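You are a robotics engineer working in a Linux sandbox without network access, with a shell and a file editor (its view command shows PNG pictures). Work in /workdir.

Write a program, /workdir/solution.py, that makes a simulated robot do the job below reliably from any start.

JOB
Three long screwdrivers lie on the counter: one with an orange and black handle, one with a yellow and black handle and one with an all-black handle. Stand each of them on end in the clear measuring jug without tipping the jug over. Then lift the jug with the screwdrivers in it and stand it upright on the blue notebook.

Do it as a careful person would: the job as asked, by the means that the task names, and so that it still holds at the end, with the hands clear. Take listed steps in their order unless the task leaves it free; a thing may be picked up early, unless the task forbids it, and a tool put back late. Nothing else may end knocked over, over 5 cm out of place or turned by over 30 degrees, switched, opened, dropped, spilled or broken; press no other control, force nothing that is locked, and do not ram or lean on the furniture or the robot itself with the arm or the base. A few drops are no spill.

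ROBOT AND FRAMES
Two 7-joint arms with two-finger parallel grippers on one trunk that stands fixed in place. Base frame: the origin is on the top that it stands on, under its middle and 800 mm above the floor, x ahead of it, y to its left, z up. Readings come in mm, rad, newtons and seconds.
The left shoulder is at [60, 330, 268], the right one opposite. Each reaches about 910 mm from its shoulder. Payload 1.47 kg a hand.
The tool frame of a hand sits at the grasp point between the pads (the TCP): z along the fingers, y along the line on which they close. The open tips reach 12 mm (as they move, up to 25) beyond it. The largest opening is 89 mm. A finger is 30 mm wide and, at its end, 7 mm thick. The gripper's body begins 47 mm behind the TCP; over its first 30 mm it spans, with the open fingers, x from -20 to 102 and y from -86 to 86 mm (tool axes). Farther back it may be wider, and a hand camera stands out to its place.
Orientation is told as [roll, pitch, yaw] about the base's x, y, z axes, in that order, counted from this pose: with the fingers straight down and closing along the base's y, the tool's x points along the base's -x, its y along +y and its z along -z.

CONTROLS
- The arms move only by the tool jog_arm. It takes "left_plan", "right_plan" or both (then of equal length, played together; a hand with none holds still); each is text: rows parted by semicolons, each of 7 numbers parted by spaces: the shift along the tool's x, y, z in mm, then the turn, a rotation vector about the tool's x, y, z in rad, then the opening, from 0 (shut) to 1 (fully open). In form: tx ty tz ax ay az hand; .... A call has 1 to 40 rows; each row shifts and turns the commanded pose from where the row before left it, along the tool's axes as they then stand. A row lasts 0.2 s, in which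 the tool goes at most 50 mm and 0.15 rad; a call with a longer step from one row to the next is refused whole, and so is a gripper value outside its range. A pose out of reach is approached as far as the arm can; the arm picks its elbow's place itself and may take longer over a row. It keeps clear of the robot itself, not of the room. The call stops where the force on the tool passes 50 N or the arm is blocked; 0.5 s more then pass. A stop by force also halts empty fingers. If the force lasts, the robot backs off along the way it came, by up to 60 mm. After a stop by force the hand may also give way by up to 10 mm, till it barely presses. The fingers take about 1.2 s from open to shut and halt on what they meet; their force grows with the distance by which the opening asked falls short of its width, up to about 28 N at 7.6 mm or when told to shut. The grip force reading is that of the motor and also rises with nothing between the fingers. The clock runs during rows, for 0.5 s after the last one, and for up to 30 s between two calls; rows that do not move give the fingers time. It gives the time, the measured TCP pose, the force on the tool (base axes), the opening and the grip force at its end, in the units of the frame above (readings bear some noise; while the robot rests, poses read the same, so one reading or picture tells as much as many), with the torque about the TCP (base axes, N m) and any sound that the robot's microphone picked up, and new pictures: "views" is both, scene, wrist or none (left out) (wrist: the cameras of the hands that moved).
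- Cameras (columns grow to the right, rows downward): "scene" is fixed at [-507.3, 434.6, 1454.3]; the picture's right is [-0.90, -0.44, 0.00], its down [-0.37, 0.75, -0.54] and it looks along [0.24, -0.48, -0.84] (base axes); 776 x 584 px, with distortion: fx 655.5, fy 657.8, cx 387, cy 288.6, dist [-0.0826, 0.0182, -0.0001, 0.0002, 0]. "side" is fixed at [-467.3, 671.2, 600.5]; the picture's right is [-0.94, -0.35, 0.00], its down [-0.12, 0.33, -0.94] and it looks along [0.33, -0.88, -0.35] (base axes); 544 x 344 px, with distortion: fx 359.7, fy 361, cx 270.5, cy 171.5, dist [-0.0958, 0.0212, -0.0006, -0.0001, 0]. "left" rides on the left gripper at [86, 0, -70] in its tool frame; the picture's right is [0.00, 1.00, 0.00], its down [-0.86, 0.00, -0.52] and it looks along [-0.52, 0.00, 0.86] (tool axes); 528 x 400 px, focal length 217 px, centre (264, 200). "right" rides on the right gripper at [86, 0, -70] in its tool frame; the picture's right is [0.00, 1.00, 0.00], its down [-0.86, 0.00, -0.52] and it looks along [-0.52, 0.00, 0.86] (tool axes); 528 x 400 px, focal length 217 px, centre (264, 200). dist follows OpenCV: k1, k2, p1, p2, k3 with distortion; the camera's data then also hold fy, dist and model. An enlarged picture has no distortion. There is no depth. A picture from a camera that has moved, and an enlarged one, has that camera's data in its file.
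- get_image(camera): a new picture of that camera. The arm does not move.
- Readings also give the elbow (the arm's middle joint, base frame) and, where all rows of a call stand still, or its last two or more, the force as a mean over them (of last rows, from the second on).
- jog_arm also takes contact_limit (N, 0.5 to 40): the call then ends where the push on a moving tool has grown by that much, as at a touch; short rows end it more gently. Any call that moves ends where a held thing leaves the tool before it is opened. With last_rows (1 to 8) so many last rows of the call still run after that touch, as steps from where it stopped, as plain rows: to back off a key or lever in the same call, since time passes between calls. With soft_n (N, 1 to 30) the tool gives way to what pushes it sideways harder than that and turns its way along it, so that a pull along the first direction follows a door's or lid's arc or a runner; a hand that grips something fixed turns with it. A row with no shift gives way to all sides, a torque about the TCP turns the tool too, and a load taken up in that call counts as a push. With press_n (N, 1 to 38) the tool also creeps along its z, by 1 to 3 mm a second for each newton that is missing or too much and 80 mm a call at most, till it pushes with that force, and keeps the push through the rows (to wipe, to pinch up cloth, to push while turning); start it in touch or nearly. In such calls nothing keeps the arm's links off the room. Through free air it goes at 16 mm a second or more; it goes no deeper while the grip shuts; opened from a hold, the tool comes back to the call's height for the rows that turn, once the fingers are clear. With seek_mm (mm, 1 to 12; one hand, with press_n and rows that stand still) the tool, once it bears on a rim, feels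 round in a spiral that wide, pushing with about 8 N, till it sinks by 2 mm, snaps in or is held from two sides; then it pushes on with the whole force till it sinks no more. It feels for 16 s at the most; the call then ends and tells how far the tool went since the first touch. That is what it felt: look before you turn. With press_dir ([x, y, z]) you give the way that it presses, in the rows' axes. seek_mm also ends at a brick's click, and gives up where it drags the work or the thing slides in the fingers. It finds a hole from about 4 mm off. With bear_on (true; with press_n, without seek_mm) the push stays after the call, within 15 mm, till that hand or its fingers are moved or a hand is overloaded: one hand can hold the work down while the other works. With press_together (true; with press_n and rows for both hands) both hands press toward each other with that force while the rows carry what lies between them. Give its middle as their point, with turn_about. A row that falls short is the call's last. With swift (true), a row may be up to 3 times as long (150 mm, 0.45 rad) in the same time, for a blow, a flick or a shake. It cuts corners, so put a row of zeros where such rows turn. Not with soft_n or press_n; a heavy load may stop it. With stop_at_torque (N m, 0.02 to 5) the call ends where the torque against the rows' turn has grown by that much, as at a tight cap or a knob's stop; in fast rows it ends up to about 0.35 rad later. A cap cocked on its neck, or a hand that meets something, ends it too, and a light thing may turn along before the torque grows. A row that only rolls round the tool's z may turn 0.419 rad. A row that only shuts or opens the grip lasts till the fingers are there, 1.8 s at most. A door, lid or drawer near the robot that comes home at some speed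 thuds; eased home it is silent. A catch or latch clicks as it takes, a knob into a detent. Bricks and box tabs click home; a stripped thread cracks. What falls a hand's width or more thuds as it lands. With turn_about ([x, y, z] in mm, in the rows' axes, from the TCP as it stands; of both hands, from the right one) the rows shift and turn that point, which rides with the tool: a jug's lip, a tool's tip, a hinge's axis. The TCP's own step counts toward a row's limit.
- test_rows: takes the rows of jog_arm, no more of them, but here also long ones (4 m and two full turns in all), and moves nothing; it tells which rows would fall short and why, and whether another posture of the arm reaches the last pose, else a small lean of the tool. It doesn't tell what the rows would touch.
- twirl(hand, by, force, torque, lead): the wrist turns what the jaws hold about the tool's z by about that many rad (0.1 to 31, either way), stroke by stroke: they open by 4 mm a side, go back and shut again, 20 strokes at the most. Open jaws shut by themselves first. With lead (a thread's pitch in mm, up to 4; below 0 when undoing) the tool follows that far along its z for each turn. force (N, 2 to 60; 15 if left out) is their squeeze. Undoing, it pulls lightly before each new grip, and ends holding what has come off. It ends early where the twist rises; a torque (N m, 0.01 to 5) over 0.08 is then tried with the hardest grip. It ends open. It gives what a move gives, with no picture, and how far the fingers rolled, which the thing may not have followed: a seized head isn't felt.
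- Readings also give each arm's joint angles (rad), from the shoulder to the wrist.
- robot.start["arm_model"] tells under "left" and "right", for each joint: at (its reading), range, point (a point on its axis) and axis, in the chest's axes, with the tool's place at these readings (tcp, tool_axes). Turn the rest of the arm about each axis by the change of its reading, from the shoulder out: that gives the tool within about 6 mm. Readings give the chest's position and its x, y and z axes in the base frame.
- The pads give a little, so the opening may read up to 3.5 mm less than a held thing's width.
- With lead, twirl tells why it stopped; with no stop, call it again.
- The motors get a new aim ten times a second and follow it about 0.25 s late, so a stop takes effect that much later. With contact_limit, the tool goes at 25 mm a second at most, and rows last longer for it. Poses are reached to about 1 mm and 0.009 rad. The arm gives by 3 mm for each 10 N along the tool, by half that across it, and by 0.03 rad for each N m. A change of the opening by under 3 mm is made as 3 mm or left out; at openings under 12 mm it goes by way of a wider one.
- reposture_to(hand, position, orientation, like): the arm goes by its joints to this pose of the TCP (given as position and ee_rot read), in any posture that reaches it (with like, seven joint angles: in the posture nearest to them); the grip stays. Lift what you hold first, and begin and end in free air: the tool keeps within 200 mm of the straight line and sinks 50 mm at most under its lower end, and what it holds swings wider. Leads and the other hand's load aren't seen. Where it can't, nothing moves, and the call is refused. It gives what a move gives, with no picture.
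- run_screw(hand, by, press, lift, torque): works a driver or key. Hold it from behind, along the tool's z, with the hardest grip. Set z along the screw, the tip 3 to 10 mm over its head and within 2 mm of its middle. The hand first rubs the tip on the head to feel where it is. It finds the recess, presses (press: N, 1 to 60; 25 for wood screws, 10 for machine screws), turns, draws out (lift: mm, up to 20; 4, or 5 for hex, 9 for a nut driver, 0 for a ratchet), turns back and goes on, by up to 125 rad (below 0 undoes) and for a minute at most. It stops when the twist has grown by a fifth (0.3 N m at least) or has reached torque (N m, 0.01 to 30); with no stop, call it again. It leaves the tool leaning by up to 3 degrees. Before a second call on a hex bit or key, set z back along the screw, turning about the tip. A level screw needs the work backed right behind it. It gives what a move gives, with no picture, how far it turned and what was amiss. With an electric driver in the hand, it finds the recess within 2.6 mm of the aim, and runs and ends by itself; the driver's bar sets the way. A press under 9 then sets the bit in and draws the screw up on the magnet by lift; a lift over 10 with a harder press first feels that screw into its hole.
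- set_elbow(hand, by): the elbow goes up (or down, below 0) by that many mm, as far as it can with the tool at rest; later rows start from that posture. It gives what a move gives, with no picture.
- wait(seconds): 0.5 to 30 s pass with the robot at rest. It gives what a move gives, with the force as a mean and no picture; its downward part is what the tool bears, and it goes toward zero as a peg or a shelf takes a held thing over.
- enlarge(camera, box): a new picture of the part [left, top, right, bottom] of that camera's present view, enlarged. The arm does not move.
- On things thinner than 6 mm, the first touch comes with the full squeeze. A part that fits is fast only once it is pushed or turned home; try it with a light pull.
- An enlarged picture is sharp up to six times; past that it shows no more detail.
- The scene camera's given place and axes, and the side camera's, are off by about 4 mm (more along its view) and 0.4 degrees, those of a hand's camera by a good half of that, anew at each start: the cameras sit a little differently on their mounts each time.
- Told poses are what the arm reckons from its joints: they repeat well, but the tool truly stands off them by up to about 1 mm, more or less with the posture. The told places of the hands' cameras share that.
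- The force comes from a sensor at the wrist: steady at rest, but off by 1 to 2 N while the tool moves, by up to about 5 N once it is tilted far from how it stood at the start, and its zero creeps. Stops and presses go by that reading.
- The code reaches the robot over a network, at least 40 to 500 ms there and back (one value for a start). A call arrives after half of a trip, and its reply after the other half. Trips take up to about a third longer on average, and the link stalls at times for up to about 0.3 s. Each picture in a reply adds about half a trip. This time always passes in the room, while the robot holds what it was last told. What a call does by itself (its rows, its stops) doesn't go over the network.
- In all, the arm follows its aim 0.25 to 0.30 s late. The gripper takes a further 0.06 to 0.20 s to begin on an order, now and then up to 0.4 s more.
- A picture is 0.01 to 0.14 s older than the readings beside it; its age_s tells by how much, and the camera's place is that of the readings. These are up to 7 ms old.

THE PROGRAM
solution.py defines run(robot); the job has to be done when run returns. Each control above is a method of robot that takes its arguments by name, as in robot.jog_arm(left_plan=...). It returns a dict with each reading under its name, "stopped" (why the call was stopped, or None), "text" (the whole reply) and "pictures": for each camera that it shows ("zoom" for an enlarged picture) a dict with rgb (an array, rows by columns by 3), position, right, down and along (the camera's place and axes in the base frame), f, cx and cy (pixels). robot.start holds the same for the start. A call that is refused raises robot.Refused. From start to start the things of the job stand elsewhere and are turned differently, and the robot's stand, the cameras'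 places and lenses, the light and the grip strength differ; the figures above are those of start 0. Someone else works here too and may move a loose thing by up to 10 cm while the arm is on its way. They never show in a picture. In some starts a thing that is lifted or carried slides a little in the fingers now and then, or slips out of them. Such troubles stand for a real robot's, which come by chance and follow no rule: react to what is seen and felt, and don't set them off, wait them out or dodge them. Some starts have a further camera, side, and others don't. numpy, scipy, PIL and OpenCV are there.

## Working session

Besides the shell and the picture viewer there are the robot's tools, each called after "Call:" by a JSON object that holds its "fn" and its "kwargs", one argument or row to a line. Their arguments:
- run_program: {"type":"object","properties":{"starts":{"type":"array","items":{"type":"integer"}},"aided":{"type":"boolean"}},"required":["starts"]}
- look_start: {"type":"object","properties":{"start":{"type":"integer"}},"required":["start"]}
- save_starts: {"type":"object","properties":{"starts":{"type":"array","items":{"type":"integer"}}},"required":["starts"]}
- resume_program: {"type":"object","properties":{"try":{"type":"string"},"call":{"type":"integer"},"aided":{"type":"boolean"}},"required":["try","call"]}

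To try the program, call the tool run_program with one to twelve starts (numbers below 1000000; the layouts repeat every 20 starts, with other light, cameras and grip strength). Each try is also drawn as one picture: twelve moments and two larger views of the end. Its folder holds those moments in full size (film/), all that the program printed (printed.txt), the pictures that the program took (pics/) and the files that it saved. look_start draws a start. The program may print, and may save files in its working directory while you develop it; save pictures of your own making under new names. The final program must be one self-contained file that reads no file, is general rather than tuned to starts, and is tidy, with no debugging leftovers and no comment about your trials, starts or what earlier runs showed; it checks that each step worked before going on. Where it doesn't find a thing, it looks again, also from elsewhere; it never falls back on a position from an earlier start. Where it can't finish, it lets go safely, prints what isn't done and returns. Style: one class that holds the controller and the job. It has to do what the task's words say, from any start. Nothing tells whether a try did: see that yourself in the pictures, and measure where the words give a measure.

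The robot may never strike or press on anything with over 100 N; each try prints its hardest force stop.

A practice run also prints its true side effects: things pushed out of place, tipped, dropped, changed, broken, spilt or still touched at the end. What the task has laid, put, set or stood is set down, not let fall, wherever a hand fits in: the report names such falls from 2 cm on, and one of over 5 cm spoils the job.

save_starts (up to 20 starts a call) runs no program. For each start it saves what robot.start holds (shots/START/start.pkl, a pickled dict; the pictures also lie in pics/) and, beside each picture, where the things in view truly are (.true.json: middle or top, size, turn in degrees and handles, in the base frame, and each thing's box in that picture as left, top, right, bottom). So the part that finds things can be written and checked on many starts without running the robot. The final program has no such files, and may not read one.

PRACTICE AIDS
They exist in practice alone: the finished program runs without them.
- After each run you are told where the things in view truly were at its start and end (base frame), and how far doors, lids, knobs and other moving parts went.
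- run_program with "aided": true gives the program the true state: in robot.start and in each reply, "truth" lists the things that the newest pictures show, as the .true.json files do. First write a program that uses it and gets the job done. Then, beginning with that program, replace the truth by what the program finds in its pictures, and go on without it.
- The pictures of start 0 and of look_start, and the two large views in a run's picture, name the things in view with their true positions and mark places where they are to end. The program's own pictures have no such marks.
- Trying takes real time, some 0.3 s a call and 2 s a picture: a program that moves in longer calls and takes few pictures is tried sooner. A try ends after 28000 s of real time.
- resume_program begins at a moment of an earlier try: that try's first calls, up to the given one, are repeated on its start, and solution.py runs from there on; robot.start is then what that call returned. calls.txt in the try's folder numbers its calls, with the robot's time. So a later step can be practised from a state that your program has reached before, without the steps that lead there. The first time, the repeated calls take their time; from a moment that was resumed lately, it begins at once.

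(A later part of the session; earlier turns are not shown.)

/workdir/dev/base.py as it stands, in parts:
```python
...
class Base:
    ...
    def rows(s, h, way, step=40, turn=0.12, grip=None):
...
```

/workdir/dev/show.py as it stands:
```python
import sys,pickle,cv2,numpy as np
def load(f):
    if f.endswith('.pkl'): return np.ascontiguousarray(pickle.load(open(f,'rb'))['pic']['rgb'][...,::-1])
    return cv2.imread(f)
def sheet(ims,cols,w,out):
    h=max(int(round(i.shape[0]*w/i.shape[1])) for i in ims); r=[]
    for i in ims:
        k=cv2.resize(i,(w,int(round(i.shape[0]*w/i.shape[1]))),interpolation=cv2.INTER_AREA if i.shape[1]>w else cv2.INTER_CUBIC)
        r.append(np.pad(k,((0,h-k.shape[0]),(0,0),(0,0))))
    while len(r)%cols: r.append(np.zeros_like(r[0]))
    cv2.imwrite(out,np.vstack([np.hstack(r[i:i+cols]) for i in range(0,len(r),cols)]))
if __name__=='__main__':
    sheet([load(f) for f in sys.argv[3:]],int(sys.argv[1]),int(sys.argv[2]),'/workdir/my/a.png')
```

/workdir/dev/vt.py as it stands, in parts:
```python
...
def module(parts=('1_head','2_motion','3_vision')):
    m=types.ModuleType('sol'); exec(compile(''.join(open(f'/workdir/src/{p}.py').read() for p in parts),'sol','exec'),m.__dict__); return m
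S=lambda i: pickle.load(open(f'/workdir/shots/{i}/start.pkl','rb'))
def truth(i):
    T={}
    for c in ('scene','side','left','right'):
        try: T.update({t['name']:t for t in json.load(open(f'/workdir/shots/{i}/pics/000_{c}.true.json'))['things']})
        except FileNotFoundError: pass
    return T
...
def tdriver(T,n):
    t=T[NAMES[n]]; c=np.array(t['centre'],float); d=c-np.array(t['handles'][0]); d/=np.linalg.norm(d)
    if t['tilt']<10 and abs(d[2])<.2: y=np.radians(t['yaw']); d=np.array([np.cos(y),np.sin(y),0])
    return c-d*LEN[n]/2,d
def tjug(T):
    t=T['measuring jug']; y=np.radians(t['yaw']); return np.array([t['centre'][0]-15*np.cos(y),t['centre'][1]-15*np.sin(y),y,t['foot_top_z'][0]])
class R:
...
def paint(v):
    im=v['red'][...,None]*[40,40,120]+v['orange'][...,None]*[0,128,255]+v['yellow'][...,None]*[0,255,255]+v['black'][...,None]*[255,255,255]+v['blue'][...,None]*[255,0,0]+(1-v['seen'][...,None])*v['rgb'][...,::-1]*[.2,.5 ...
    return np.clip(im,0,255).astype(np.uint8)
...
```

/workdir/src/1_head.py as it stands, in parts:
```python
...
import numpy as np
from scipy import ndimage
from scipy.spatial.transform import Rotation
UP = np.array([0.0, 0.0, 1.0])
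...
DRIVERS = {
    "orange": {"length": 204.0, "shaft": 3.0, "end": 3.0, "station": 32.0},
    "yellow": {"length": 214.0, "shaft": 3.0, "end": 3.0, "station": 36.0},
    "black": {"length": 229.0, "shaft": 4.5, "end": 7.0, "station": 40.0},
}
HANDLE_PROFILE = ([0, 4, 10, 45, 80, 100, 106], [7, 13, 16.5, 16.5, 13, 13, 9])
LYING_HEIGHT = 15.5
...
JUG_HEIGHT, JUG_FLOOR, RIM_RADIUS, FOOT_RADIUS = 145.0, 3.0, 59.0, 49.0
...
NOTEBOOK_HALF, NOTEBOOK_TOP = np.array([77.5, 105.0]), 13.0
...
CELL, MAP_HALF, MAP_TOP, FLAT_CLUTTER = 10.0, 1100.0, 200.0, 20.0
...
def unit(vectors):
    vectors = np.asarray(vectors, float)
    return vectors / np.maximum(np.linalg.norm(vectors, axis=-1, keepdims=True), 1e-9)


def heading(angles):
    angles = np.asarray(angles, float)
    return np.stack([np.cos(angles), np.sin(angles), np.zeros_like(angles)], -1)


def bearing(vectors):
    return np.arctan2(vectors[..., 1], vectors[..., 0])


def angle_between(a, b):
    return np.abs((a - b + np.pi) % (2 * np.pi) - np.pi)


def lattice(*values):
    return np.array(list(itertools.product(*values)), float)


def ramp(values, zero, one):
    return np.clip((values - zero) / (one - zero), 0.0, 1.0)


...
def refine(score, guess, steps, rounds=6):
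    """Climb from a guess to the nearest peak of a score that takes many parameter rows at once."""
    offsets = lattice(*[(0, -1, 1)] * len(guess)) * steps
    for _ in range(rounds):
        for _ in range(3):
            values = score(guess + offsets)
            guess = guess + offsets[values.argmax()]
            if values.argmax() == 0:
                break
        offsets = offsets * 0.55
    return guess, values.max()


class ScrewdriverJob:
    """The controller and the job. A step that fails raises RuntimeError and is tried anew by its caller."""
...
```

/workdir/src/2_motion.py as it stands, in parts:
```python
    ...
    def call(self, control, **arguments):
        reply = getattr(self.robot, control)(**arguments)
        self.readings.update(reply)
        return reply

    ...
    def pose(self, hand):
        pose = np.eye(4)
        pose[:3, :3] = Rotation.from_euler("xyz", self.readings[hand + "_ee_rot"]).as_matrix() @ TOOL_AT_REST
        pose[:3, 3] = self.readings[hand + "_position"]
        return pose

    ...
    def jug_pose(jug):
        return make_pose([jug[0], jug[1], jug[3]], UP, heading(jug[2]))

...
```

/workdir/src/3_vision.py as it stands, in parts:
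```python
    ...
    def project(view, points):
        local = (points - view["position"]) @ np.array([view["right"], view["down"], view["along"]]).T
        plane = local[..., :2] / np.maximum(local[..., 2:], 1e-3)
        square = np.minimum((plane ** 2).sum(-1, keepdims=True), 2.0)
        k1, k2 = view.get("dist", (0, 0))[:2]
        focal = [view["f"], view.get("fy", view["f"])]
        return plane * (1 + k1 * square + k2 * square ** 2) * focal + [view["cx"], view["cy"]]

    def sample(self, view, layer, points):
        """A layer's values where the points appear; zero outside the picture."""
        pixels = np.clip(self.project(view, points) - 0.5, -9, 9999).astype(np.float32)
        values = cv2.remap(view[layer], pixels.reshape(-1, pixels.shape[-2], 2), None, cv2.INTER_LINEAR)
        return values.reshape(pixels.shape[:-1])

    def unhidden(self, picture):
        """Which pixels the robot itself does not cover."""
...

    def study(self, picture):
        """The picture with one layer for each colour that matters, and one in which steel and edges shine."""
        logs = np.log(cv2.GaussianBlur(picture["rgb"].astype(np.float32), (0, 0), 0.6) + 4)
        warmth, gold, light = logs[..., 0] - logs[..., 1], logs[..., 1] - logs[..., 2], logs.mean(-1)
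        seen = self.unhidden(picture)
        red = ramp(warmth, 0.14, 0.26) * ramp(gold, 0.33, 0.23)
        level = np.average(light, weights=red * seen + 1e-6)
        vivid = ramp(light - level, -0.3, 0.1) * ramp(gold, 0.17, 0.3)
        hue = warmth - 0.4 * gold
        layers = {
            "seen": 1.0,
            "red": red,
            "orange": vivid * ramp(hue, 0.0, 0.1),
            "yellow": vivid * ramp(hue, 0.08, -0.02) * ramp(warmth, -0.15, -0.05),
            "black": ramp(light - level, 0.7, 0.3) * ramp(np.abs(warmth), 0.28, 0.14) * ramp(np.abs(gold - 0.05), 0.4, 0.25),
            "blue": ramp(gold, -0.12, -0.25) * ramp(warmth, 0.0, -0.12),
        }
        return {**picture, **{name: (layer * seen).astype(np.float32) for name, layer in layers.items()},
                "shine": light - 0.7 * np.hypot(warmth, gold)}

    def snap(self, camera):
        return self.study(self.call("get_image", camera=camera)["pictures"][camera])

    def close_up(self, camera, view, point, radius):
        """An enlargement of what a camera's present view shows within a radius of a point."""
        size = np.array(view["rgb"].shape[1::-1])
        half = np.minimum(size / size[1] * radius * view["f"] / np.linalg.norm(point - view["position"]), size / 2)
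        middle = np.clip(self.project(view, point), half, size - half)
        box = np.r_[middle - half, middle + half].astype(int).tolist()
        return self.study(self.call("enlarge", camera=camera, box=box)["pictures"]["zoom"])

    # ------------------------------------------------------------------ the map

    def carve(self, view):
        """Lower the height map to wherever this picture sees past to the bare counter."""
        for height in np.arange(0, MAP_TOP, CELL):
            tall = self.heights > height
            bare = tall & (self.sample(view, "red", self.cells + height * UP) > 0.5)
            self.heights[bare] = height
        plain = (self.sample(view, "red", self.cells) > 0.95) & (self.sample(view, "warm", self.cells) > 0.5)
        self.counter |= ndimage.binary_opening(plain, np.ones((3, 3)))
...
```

```bash
cd /workdir && python - <<'E'
s=open('src/3_vision.py').read()
i=s.index('    def study(')
s=s[:i]+'''    def study(self, picture):
        """The picture with one layer for each colour that matters, and one in which steel and edges shine."""
        logs = np.log(cv2.GaussianBlur(picture["rgb"].astype(np.float32), (0, 0), 0.6) + 4)
        warmth, gold, light = logs[..., 0] - logs[..., 1], logs[..., 1] - logs[..., 2], logs.mean(-1)
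        seen = self.unhidden(picture)
        counter = (warmth > 0.3) & (gold < 0.3) & (seen > 0.5)
        cast, level = (np.median(gold[counter]), np.median(light[counter])) if counter.sum() > 500 else (0.1, 4.2)
        warmth, gold, light = warmth - 0.6 * (cast - 0.05), gold - cast, light - level
        vivid, hue = ramp(light, -0.3, 0.1) * ramp(gold, 0.1, 0.22), warmth - 0.4 * gold
        layers = {
            "seen": 1.0,
            "red": ramp(warmth, 0.16, 0.26) * ramp(gold, 0.22, 0.12),
            "orange": vivid * ramp(hue, 0.02, 0.12),
            "yellow": vivid * ramp(hue, 0.08, -0.02) * ramp(warmth, -0.15, -0.05),
            "black": ramp(light, 0.7, 0.3) * ramp(np.abs(warmth), 0.25, 0.11) * ramp(np.abs(gold), 0.35, 0.2),
            "blue": ramp(gold, -0.18, -0.3) * ramp(warmth, 0.0, -0.12),
        }
        return {**picture, **{name: (layer * seen).astype(np.float32) for name, layer in layers.items()},
                "shine": (light - 0.7 * np.hypot(warmth, gold)).astype(np.float32)}

    def snap(self, camera):
        return self.study(self.call("get_image", camera=camera)["pictures"][camera])

    def close_up(self, camera, view, point, radius):
        """An enlargement of what a camera's present view shows within a radius of a point."""
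        size = np.array(view["rgb"].shape[1::-1])
        half = np.minimum(size / size[1] * radius * view["f"] / np.linalg.norm(point - view["position"]), size / 2)
        middle = np.clip(self.project(view, point), half, size - half)
        box = np.r_[middle - half, middle + half].astype(int).tolist()
        return self.study(self.call("enlarge", camera=camera, box=box)["pictures"]["zoom"])

    # ------------------------------------------------------------------ finding things

    def driver_match(self, view, name, butts, axes):
        """How well a picture shows the screwdriver in each of these poses, from 0 to 1."""
        size = DRIVERS[name]
        towards = view["position"] - butts - 50 * axes
        across = unit(np.cross(axes, towards))
        frames = np.stack([axes, across, np.cross(across, axes)], -2)

        def read(layer, points):
            return self.sample(view, layer, butts[:, None] + points @ frames)

        def skin(stations):
            stations, turns = lattice(stations, (-0.85, 0, 0.85)).T
            radii = np.interp(stations, *HANDLE_PROFILE)
            return np.c_[stations, radii * np.sin(turns), radii * np.cos(turns)]

        def outline(stations, margin):
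            stations, sides = lattice(stations, (-1, 1)).T
            return np.c_[stations, sides * (np.interp(stations, *HANDLE_PROFILE) + margin), 0 * sides]

        cap, grip, collar = skin((5, 12)), skin((22, 36, 50, 64, 77)), skin((87, 94, 101))
        handle = 0.2 * read(name, cap).mean(1) + 0.5 * read("black", grip).mean(1) + 0.3 * read(name, collar).mean(1)
        beyond = np.vstack([outline((8, 95), 5), [(-6, 0, 0), (113, -11, 0), (113, 11, 0)]])
        spill = 0.6 * read("black", outline((25, 42, 58, 75), 5)).mean(1) + 0.4 * read(name, beyond).mean(1)
        line = np.linspace([120, 0, 0], [size["length"] - 25, 0, 0], 8)
        aside = np.array([0, size["shaft"] + 4, 0])
        ridge = read("shine", line) - np.maximum(read("shine", line + aside), read("shine", line - aside))
        shaft = (read("seen", line) * ramp(ridge, 0.0, 0.4)).mean(1)
        return 0.75 * (handle - spill) + 0.25 * shaft

    def seeds(self, view, layer, height, near, radius):
        """Points at a height above the counter, around a place, where a picture shows a colour."""
        points = self.cells + height * UP
        points = points[(self.sample(view, layer, points) > 0.5) & self.counter]
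        return points[np.linalg.norm(points[:, :2] - near[:2], axis=1) < radius, :2]

    @staticmethod
    def best_fit(match, guesses, steps, count=5):
        """Refine the most promising of many guesses, and return the best match and its parameters."""
        if not len(guesses):
            return 0.0, np.zeros(len(steps))
        scores = np.concatenate([match(guesses[first:first + 5000]) for first in range(0, len(guesses), 5000)])
        fits = []
        for _ in range(count):
            guess = guesses[scores.argmax()]
            fits.append(refine(match, guess, steps))
            scores[(np.abs(guesses - guess) < 4 * np.array(steps)).all(1)] = -np.inf
        return max(fits, key=lambda fit: fit[0])

    def find_lying(self, view, name, near=UP, radius=np.inf):
        """The best match for a screwdriver that lies on the counter, and its pose."""
        def poses(rows):
            axes = heading(rows[..., 2])
            return rows * [1, 1, 0] + LYING_HEIGHT * UP - 50 * axes, axes

        grips = self.seeds(view, "black", LYING_HEIGHT, near, radius)
        guesses = np.array([(*grip, turn) for grip in grips for turn in np.arange(24) * np.pi / 12])
        score, row = self.best_fit(lambda rows: self.driver_match(view, name, *poses(rows)), guesses, (4, 4, 0.07))
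        return score, poses(row)

    def find_standing(self, view, name):
        """The best match for a screwdriver that stands on its tip in the jug, and its pose."""
        length, middle = DRIVERS[name]["length"], self.jug_pose(self.jug)[:3, 3] + JUG_FLOOR * UP

        def poses(rows):
            tips = middle + np.insert(rows[..., :2], 2, 0, -1)
            axes = unit(tips - middle - np.insert(rows[..., 2:], 2, JUG_HEIGHT - JUG_FLOOR, -1))
            return tips - length * axes, axes

        def match(rows):
            outside = ramp(np.linalg.norm(rows[:, :2], axis=1), FOOT_RADIUS - 4, FOOT_RADIUS + 20)
            off_rim = ramp(np.abs(np.linalg.norm(rows[:, 2:], axis=1) - 45), 6, 90)
            return self.driver_match(view, name, *poses(rows)) - outside - off_rim

        tips = [tip for tip in lattice(*[np.arange(-45, 46, 15)] * 2) if np.hypot(*tip) < FOOT_RADIUS]
        guesses = np.array([(*tip, *rest[:2]) for tip in tips for rest in 45 * heading(np.arange(36) * np.pi / 18)])
        score, row = self.best_fit(match, guesses, (6, 6, 3, 3))
        return score, poses(row)

    def find_notebook(self, view):
        """The best match for the notebook, and its middle and turn."""
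        ticks = np.linspace(-1, 1, 7)
        border = np.array([point for point in lattice(ticks, ticks) if np.abs(point).max() == 1])
        inside, outside = border * (NOTEBOOK_HALF - 5), border * (NOTEBOOK_HALF + 7)

        def match(rows):
            axes = np.stack([heading(rows[:, 2]), heading(rows[:, 2] + np.pi / 2)], 1)
            middles = rows[:, None] * [1, 1, 0] + NOTEBOOK_TOP * UP
            inner, core, outer = (self.sample(view, "blue", middles + ring @ axes).mean(1)
                                  for ring in (inside, inside / 2, outside))
            return 0.6 * inner + 0.4 * core - outer

        middles = self.seeds(view, "blue", NOTEBOOK_TOP, UP, np.inf)[::2]
        guesses = np.array([(*middle, turn) for middle in middles for turn in np.arange(12) * np.pi / 12])
        return self.best_fit(match, guesses, (6, 6, 0.1), 3)

    def thin_lines(self, view, points):
        """Thin bright lines on a level grid of points: their strength, turned by twice the angle of their normal."""
        shine = cv2.GaussianBlur(self.sample(view, "shine", points), (0, 0), 0.9)
        xx, yy, xy = (cv2.Sobel(shine, -1, *order) / 4 for order in ((0, 2), (2, 0), (1, 1)))
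        turn = (yy - xx) - 2j * xy
        strength = np.minimum(np.abs(turn), -(xx + yy))
        return turn / (np.abs(turn) + 1e-9) * ramp(strength, 0.004, 0.03) * self.sample(view, "seen", points)

    def find_jug(self, view, near, radius, foot, step):
        """The best match for the jug's rim and foot around a place, and the jug's pose."""
        ticks = np.arange(-radius - 110, radius + 110, step)
        grid = np.dstack([*np.meshgrid(ticks + near[0], ticks + near[1], indexing="ij"), np.full((len(ticks),) * 2, foot)])
        span = np.arange(-int(65 / step), int(65 / step) + 1) * step
        offsets = span[:, None] + 1j * span
        rim, base = (self.thin_lines(view, grid + height * UP) for height in (JUG_HEIGHT, JUG_FLOOR))
        votes = 0.0
        for lines, size, weight in ((rim, RIM_RADIUS, 0.75), (base, FOOT_RADIUS - 1.5, 0.25)):
            ring = np.exp(-0.5 * ((np.abs(offsets) - size) / (0.5 * step)) ** 2)
            votes += weight * signal.fftconvolve(lines, ring * np.exp(-2j * np.angle(offsets)), "same").real / ring.sum()
        cells = np.clip(np.round((grid[..., :2] + MAP_HALF) / CELL).astype(int), 0, len(self.counter) - 1)
        votes *= self.counter[cells[..., 0], cells[..., 1]]
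        peak = np.unravel_index(votes.argmax(), votes.shape)

        def along(points):
            """The line strength along curves on the rim's level, given as complex offsets from the peak."""
            found = ndimage.map_coordinates(rim, [peak[0] + points.real / step, peak[1] + points.imag / step], order=1)
            return (-found * np.exp(-2j * np.angle(np.gradient(points, axis=-1)))).real.mean(-1)

        angles, turns = np.linspace(-0.45, 0.45, 19), np.exp(1j * np.radians(np.arange(0, 360, 3)))[:, None]
        spout = -(RIM_RADIUS + 11.8 * np.exp(-(angles / 0.3) ** 2)) * np.exp(1j * angles)
        plain = -RIM_RADIUS * np.exp(0.5j * angles)
        shape = np.maximum.reduce([along(turns * spout * scale) for scale in (0.98, 1, 1.02)]) - along(turns * plain)
        return votes.max(), np.array([*grid[peak][:2], np.angle(turns[shape.argmax(), 0]), foot])

    # ------------------------------------------------------------------ the map

    def carve(self, view):
        """Lower the height map to wherever this picture sees past to the bare counter."""
        for height in np.arange(0, MAP_TOP, CELL):
            bare = self.sample(view, "red", self.cells + height * UP) > 0.5
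            self.heights[bare] = np.minimum(self.heights[bare], height)
        patches, _ = ndimage.label(ndimage.binary_opening(self.heights == 0, np.ones((5, 5))))
        bare = self.cells[patches == 1 + np.bincount(patches[patches > 0] - 1, minlength=1).argmax(), :2]
        if len(bare):
            self.extent = np.percentile(bare, [0.2, 99.8], axis=0)
            self.counter = ((self.cells[..., :2] >= self.extent[0]) & (self.cells[..., :2] <= self.extent[1])).all(-1)
'''
open('src/3_vision.py','w').write(s)
s=open('src/1_head.py').read()
s=s.replace("from scipy import ndimage","from scipy import ndimage, signal").replace("return guess, values.max()","return values.max(), guess")
open('src/1_head.py','w').write(s)
E
cat > /tmp/t1.py <<'E'
import sys; sys.path.insert(0,'/workdir/dev')
from vt import *
m=module()
for i in range(20):
    s=S(i); j=m.ScrewdriverJob(R(s)); T=truth(i); t=time.time()
    V={c:j.study(p) for c,p in s['pictures'].items()}
    for c,v in V.items():
        if c!='side': j.carve(v)
    print(i,j.extent.T.ravel(),'%.1f'%(time.time()-t))
    for c,v in V.items():
        if c=='right' and i not in (6,16,18): continue
        if c=='left' and i in (0,1,5): continue
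        out=''; t=time.time()
        for n in m.DRIVERS:
            sc,(b,a)=j.find_lying(v,n); B,A=tdriver(T,n)
            out+=' %s %.2f %4.0f %3.0f|'%(n[0],sc,np.linalg.norm((b+50*a-B-50*A)[:2]),np.degrees(m.angle_between(m.bearing(a),m.bearing(A))))
        sc,r=j.find_notebook(v); out+=' N %.2f %4.0f|'%(sc,np.linalg.norm(r[:2]-T['notebook']['centre'][:2]))
        sc,r=j.find_jug(v,j.extent.mean(0),np.ptp(j.extent,axis=0).max()/2,0.,2.); J=tjug(T); out+=' J %.2f %4.0f %3.0f'%(sc,np.linalg.norm(r[:2]-J[:2]),np.degrees(m.angle_between(r[2],J[2])))
        print('    %5s'%c,out,'%.1f'%(time.time()-t))
E
python /tmp/t1.py
```

```text
0 [-730.   90. -790. -120.] 0.5
    scene  o 0.88    4   2| y 0.91    7   1| b 0.94    3   1| N 0.90    3| J 0.62    5   0 0.4
     side  o 0.73    4   6| y 0.58  152  76| b 0.80    7   2| N 0.87   15| J 0.18  266 132 0.6
1 [-740.   90. -800.  -40.] 0.3
    scene  o 0.83    3   1| y 0.85    1   5| b 0.76    7   1| N 0.86    3| J 0.61    1   2 0.4
     side  o 0.53   18   2| y 0.69   10   3| b 0.72   16   3| N 0.60   20| J 0.30    9 179 0.5
2 [ -90.  740. -610.  800.] 0.3
    scene  o 0.79    9   2| y 0.97    4   2| b 0.94    4   1| N 0.97   10| J 0.55    6   3 0.7
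     left  o 0.89    7   1| y 0.65    3   1| b 0.60  196  52| N 0.88    7| J 0.66    4   3 0.6
     side  o 0.70   19   1| y 0.72   19  10| b 0.73  457 173| N 0.20   68| J 0.26  497 141 1.0
3 [ -20.    740.   -616.46  790.  ] 0.3
    scene  o 0.82    2   1| y 0.86    4   0| b 0.73    7   2| N 0.94    5| J 0.51    3   0 0.8
     left  o 0.90    3   2| y 0.64    3   1| b 0.67  371  29| N 0.82    3| J 0.71    1   0 0.6
     side  o 0.84    3   4| y 0.92    6   5| b 0.66  175 163| N 0.79   10| J 0.43    5  33 0.8
4 [-100.  730.  -40.  800.] 0.3
    scene  o 0.72   13   1| y 0.97   11   1| b 0.96   11   3| N 0.99   10| J 0.59   11   0 0.4
     left  o 0.74    5   2| y 0.95    5   0| b 0.68  255 130| N 0.93    5| J 0.73    4   0 0.4
     side  o 0.81    8   6| y 0.89   13   0| b 0.73    8   2| N 0.75   22| J 0.44   11 171 0.7
5 [-745.68   80.   -740.    180.  ] 0.3
    scene  o 0.95    6   1| y 0.91   11   0| b 0.94   12   0| N 0.98   10| J 0.65    7   0 0.5
     side  o 0.66    6  10| y 0.72    5  11| b 0.59  302 112| N 0.58   32| J 0.23  524  48 1.0
6 [ -80.  750. -860.  400.] 0.3
    scene  o 0.82   13   1| y 0.99   17   4| b 0.91   15   2| N 0.97   11| J 0.63   13   0 0.7
    right  o 0.81    2   1| y 0.61  217  30| b 0.95    4   2| N 0.95   13| J 0.71    4   0 0.9
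     left  o 0.78    1   0| y 0.49  236  32| b 0.76    2   0| N 0.91    6| J 0.63    2   0 0.6
     side  o 0.50  375 114| y 0.74    3   4| b 0.63   18   8| N 0.62   13| J 0.43    5 138 1.1
7 [ -90.    750.   -660.42  690.  ] 0.3
    scene  o 0.90    7   8| y 0.94    5   2| b 0.71  568  98| N 0.89   10| J 0.66    5   0 0.6
     left  o 0.59    9   1| y 0.33  277  15| b 0.37  582  54| N 0.86    5| J 0.68    1   0 0.6
     side  o 0.49  567 102| y 0.49  330  58| b 0.61   24   0| N 0.75   37| J 0.18  315 120 0.7
8 [ -80.  750. -600.  800.] 0.3
    scene  o 0.94    6   3| y 1.00    8   3| b 0.68  218  36| N 0.91   11| J 0.62    8   2 0.6
     left  o 0.95    1   3| y 0.62  225  40| b 0.99    1   0| N 0.91    3| J 0.69    1   2 0.7
     side  o 0.59   12   2| y 0.54  242  41| b 0.73   13   1| N 0.70   17| J 0.35   22  32 0.6
9 [ -80.  740. -660.  740.] 0.3
    scene  o 0.92   14   0| y 0.98   14   2| b 0.85   13   1| N 0.91   20| J 0.64   13   0 0.6
     left  o 0.90    3   3| y 0.94    1   1| b 0.94    2   1| N 0.83    5| J 0.73    2   0 0.6
     side  o 0.67   20  16| y 0.77   11  13| b 0.82   16   9| N 0.67   11| J 0.24  587 138 1.4
10 [ -90.  740. -220.  600.] 0.3
    scene  o 0.96    3   1| y 1.00    6   2| b 0.68  160  78| N 0.93    4| J 0.67    4   3 0.4
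     left  o 0.83    8   1| y 0.35  480 174| b 0.66    8   2| N 0.99    9| J 0.44    1   0 0.6
     side  o 0.59  179  70| y 0.63    6   7| b 0.82    5   9| N 0.63   15| J 0.20  284  27 1.0
11 [-90. 740.  20. 800.] 0.3
    scene  o 0.62  322 113| y 0.94    9   0| b 0.93    8   2| N 0.94   14| J 0.39   12   1 0.4
     left  o 0.42    9 163| y 0.32  170 127| b 0.36  646  51| N 0.94   10| J 0.68    4   1 0.4
     side  o 0.76    5   2| y 0.69   11   6| b 0.59  593  22| N 0.41   17| J 0.17  270 115 0.7
12 [ 130.  740. -610.  790.] 0.3
    scene  o 0.92    3   4| y 0.84    3   2| b 0.99    4   2| N 1.00    3| J 0.71    1   1 0.8
     left  o 0.83    3   1| y 0.62  360   2| b 0.99    2   0| N 0.80    2| J 0.61    1   1 0.7
     side  o 0.37  404 131| y 0.37  645  11| b 0.59  840  19| N 0.75   12| J 0.23  492  11 0.5
13 [-100.  740.   60.  790.] 0.3
    scene  o 0.80    5   1| y 0.95    6   2| b 0.97    3   2| N 0.98    8| J 0.42    4   0 0.4
     left  o 0.67    5   1| y 0.79    2   2| b 0.53  249 162| N 0.95    4| J 0.49    3   0 0.5
     side  o 0.59  314 118| y 0.88    1   6| b 0.71   15   9| N 0.51   12| J 0.24  367  54 0.6
14 [ -80.  750. -600.  790.] 0.3
    scene  o 0.88   11   6| y 0.84   11   3| b 0.91   18   1| N 0.86   17| J 0.58   10   1 0.6
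     left  o 0.90   10   4| y 0.76    4   1| b 0.96    5   0| N 0.81    5| J 0.72    1   2 0.6
     side  o 0.62    8  14| y 0.65    3   9| b 0.56  891  86| N 0.28   16| J 0.23  812  44 1.2
15 [-110.    730.   -861.96  800.  ] 0.3
    scene  o 0.65   14   3| y 0.94   14   3| b 0.92   15   1| N 0.94   18| J 0.56   17   0 1.1
     left  o 0.89    4   1| y 1.00    8   1| b 0.68  257  44| N 0.89   10| J 0.70    6   3 0.7
     side  o 0.77    4   2| y 0.77    9   0| b 0.74    7   3| N 0.68   16| J 0.44    8   0 0.7
16 [-120.  740. -500.  400.] 0.3
    scene  o 0.95   16   2| y 1.00   17   2| b 0.85   21   2| N 0.99   19| J 0.69   14   1 0.4
    right  o 0.69    2   0| y 0.62  382  38| b 0.98    2   2| N 0.96    3| J 0.71    0   1 0.5
     left  o 0.80    4   1| y 0.70    4   2| b 0.90    5   0| N 0.92    6| J 0.70    3   1 0.5
     side  o 0.58  151  21| y 0.83    2  12| b 0.63  397  51| N 0.66   13| J 0.20  466  40 1.3
17 [ -96.24  740.   -560.    790.  ] 0.3
    scene  o 0.96    6   1| y 0.98    5   5| b 0.67  456  72| N 0.77    9| J 0.47    2   0 0.8
     left  o 0.88    4   0| y 0.84    2   1| b 0.50  764  28| N 0.89    3| J 0.66    2   0 0.7
     side  o 0.55  584  66| y 0.55  472  77| b 0.78    5   1| N 0.71   12| J 0.20  415 135 0.8
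18 [ -80.  750. -870.  390.] 0.3
    scene  o 0.91   11   2| y 0.98   10   1| b 0.74   10   1| N 0.92   13| J 0.61    7   1 0.6
    right  o 0.72    2   0| y 0.62  387  14| b 0.90    1   1| N 0.86    5| J 0.70    3   2 0.7
     left  o 0.78    2   2| y 0.48    5 180| b 0.93    3   0| N 0.93    3| J 0.74    2   1 0.6
     side  o 0.72    4   8| y 0.69    3   7| b 0.71    6  12| N 0.56   32| J 0.25  562  38 1.5
19 [ -90.  740. -650.  700.] 0.3
    scene  o 0.95    7   3| y 1.00    2   2| b 0.68  501 116| N 0.82    7| J 0.59    4   0 0.7
     left  o 0.69    7   6| y 0.68    1   3| b 0.82    2   2| N 0.96    5| J 0.54    0   3 0.6
     side  o 0.69   13  10| y 0.71   11   7| b 0.52  334  73| N 0.63   11| J 0.28  550  69 1.3
```

```bash
cd /workdir && python - <<'E'
s=open('src/3_vision.py').read()
i=s.index('        def outline(stations'); k=s.index('    def seeds(')
s=s[:i]+'''        def beside(stations, side):
            return np.c_[stations, side * (np.interp(stations, *HANDLE_PROFILE) + 5), np.zeros(len(stations))]

        parts = [read(name, skin((5, 12))), read("black", skin((22, 34, 46))), read("black", skin((56, 67, 77))),
                 read(name, skin((87, 94, 101))), 1 - read(name, np.array([(-6, 0, 0), (113, -11, 0), (113, 11, 0)]))]
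        parts += [1 - np.c_[read("black", beside((25, 42, 58, 75), side)), read(name, beside((8, 95), side))]
                  for side in (-1, 1)]
        handle = np.prod([0.08 + 0.92 * part.mean(1) for part in parts], 0) ** 0.5
        line = np.linspace([120, 0, 0], [size["length"] - 25, 0, 0], 8)
        aside = np.array([0, size["shaft"] + 4, 0])
        ridge = read("shine", line) - np.maximum(read("shine", line + aside), read("shine", line - aside))
        return handle * (0.6 + 0.4 * (read("seen", line) * ramp(ridge, 0.0, 0.4)).mean(1))

'''+s[k:]
s=s.replace('''        patches, _ = ndimage.label(ndimage.binary_opening(self.heights == 0, np.ones((5, 5))))
''','''        patches, _ = ndimage.label(ndimage.grey_closing(ndimage.grey_opening(self.heights, 3), 6) == 0)
''')
open('src/3_vision.py','w').write(s)
E
sed -i "s/if c=='right' and i not in (6,16,18): continue/if c=='side' or c=='right' and i not in (6,16,18): continue/" /tmp/t1.py; python /tmp/t1.py
```

```text
0 [-730.  100. -790.  470.] 0.3
    scene  o 0.73    5   0| y 0.80    6   1| b 0.86    3   0| N 0.90    3| J 0.64    4   3 0.9
1 [-740.     93.76 -800.    290.  ] 0.2
    scene  o 0.60    2   1| y 0.65    1   5| b 0.47    6   1| N 0.86    3| J 0.59    2   2 0.7
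2 [ -80.  740. -610.  800.] 0.2
    scene  o 0.65    9   3| y 0.91    4   2| b 0.85    4   1| N 0.97   10| J 0.53    7   0 0.7
     left  o 0.78    8   1| y 0.53    3   1| b 0.40  358   9| N 0.88    7| J 0.63    5   0 0.6
3 [ -20.  740. -610.  790.] 0.3
    scene  o 0.59    4   2| y 0.72    4   0| b 0.53    4   0| N 0.94    5| J 0.48    4   0 0.8
     left  o 0.80    3   2| y 0.50    3   2| b 0.19  602 118| N 0.82    3| J 0.70    2   0 0.6
4 [-100.  740. -610.  800.] 0.2
    scene  o 0.64    6   1| y 0.95   11   0| b 0.92   11   3| N 0.99   10| J 0.59   11   0 0.6
     left  o 0.56    3   2| y 0.89    5   0| b 0.23  405 137| N 0.93    5| J 0.73    4   0 0.6
5 [-750.   80. -740.  190.] 0.3
    scene  o 0.89    7   1| y 0.86   11   0| b 0.87   12   0| N 0.98   10| J 0.65    8   0 0.5
6 [ -80.  750. -860.  400.] 0.2
    scene  o 0.68   13   1| y 0.98   17   4| b 0.79   15   2| N 0.97   11| J 0.63   13   0 0.6
    right  o 0.67    3   1| y 0.09  371 178| b 0.90    4   1| N 0.95   13| J 0.71    4   0 0.9
     left  o 0.50    2   1| y 0.08  413 173| b 0.66    2   0| N 0.91    6| J 0.63    2   0 0.6
7 [ -90.  750. -660.  690.] 0.3
    scene  o 0.79    7   9| y 0.91    4   1| b 0.21  749 119| N 0.89   10| J 0.65    5   0 0.6
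     left  o 0.45   10   1| y 0.06  444 150| b 0.20  602  51| N 0.86    5| J 0.66    2   0 0.6
8 [ -80.    750.   -599.38  800.  ] 0.2
    scene  o 0.88    6   2| y 1.00    8   3| b 0.26  292 116| N 0.91   11| J 0.62    9   2 0.6
     left  o 0.91    1   3| y 0.72    2   0| b 0.97    1   0| N 0.91    3| J 0.72    1   2 0.7
9 [ -80.    750.   -652.78  740.  ] 0.2
    scene  o 0.82   14   2| y 0.96   13   1| b 0.65   13   1| N 0.91   20| J 0.64   14   0 0.7
     left  o 0.80    3   4| y 0.91    1   1| b 0.86    2   1| N 0.83    5| J 0.71    2   0 0.6
10 [ -90.  740. -670.  600.] 0.2
    scene  o 0.87    3   1| y 0.99    6   2| b 0.30  233 111| N 0.93    4| J 0.64    5   0 0.6
     left  o 0.65    7   1| y 0.22  454  87| b 0.44    6   2| N 0.99    9| J 0.44    2   0 0.8
11 [ -90.  740. -600.  800.] 0.3
    scene  o 0.18  179  83| y 0.82    9   0| b 0.81    8   1| N 0.94   14| J 0.39   12   1 1.0
     left  o 0.21   11  14| y 0.13  442   4| b 0.17  594  27| N 0.94   10| J 0.68    5   1 0.6
12 [ -80.  740. -610.  790.] 0.3
    scene  o 0.86    4   1| y 0.76    3   2| b 0.98    4   2| N 1.00    3| J 0.71    1   1 0.9
     left  o 0.56    2   0| y 0.09  432  53| b 0.96    2   0| N 0.80    2| J 0.60    2   1 0.7
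13 [-100.  740. -590.  790.] 0.3
    scene  o 0.66    6   0| y 0.90    6   2| b 0.92    3   2| N 0.98    8| J 0.44    4   0 1.0
     left  o 0.52    5   1| y 0.69    2   1| b 0.34  249 163| N 0.95    4| J 0.51    2   0 0.6
14 [ -80.  750. -600.  790.] 0.3
    scene  o 0.71   10   4| y 0.74   11   4| b 0.74   19   1| N 0.86   17| J 0.58   10   1 0.6
     left  o 0.79    9   4| y 0.67    4   1| b 0.88    5   0| N 0.81    5| J 0.72    1   2 0.7
15 [-110.   730.  -616.5  800. ] 0.3
    scene  o 0.46   14   2| y 0.87   14   3| b 0.83   14   2| N 0.94   18| J 0.55   16   3 1.0
     left  o 0.81    4   1| y 1.00    9   1| b 0.21  597  24| N 0.89   10| J 0.72    6   3 0.6
16 [-110.  740. -850.  400.] 0.3
    scene  o 0.91   16   2| y 1.00   17   1| b 0.63   17   0| N 0.99   19| J 0.69   14   1 0.6
    right  o 0.43    2   1| y 0.09  348 169| b 0.96    2   2| N 0.96    3| J 0.71    0   1 0.7
     left  o 0.61    5   1| y 0.16    5   1| b 0.76    5   0| N 0.92    6| J 0.70    3   1 0.6
17 [ -90.    740.   -559.58  790.  ] 0.3
    scene  o 0.92    6   2| y 0.95    5   4| b 0.28  579  64| N 0.77    9| J 0.47    4   0 0.9
     left  o 0.78    4   1| y 0.76    2   1| b 0.30  925 128| N 0.89    3| J 0.65    4   0 0.7
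18 [ -78.4  750.  -870.   390. ] 0.3
    scene  o 0.81   10   1| y 0.97   10   1| b 0.60   10   0| N 0.92   13| J 0.63    7   2 0.5
    right  o 0.60    3   0| y 0.12    3   0| b 0.77    1   2| N 0.86    5| J 0.70    2   1 0.8
     left  o 0.66    3   2| y 0.14    3   2| b 0.82    3   0| N 0.93    3| J 0.73    1   1 0.6
19 [ -90.  740. -650.  690.] 0.3
    scene  o 0.91    7   3| y 0.99    2   2| b 0.37   12   0| N 0.82    7| J 0.58    3   0 0.7
     left  o 0.19    5   3| y 0.57    1   3| b 0.69    2   2| N 0.96    5| J 0.56    1   0 0.6
```

```bash
cd /workdir && cat > /tmp/t2.py <<'E'
import sys; sys.path.insert(0,'/workdir/dev')
from vt import *
from scipy import ndimage
m=module(); ims=[]
for i in (2,6,12,0):
    s=S(i); j=m.ScrewdriverJob(R(s)); T=truth(i)
    V={c:j.study(p) for c,p in s['pictures'].items()}
    for c,v in V.items():
        if c!='side': j.carve(v)
    ims.append(paint(V['left']))
    h=ndimage.grey_opening(j.heights,3)
    x=slice(90,195) if i else slice(25,130); y=slice(60,200) if i else slice(20,160)
    for H in (j.heights,h):
        ims.append(cv2.resize(cv2.applyColorMap((H[x,y][::-1,::-1]*1.27).astype(np.uint8),cv2.COLORMAP_TURBO),None,fx=5,fy=5,interpolation=cv2.INTER_NEAREST))
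sheet(ims,3,560,'/workdir/my/a.png')
E
python /tmp/t2.py
```

```text
(no output)
```

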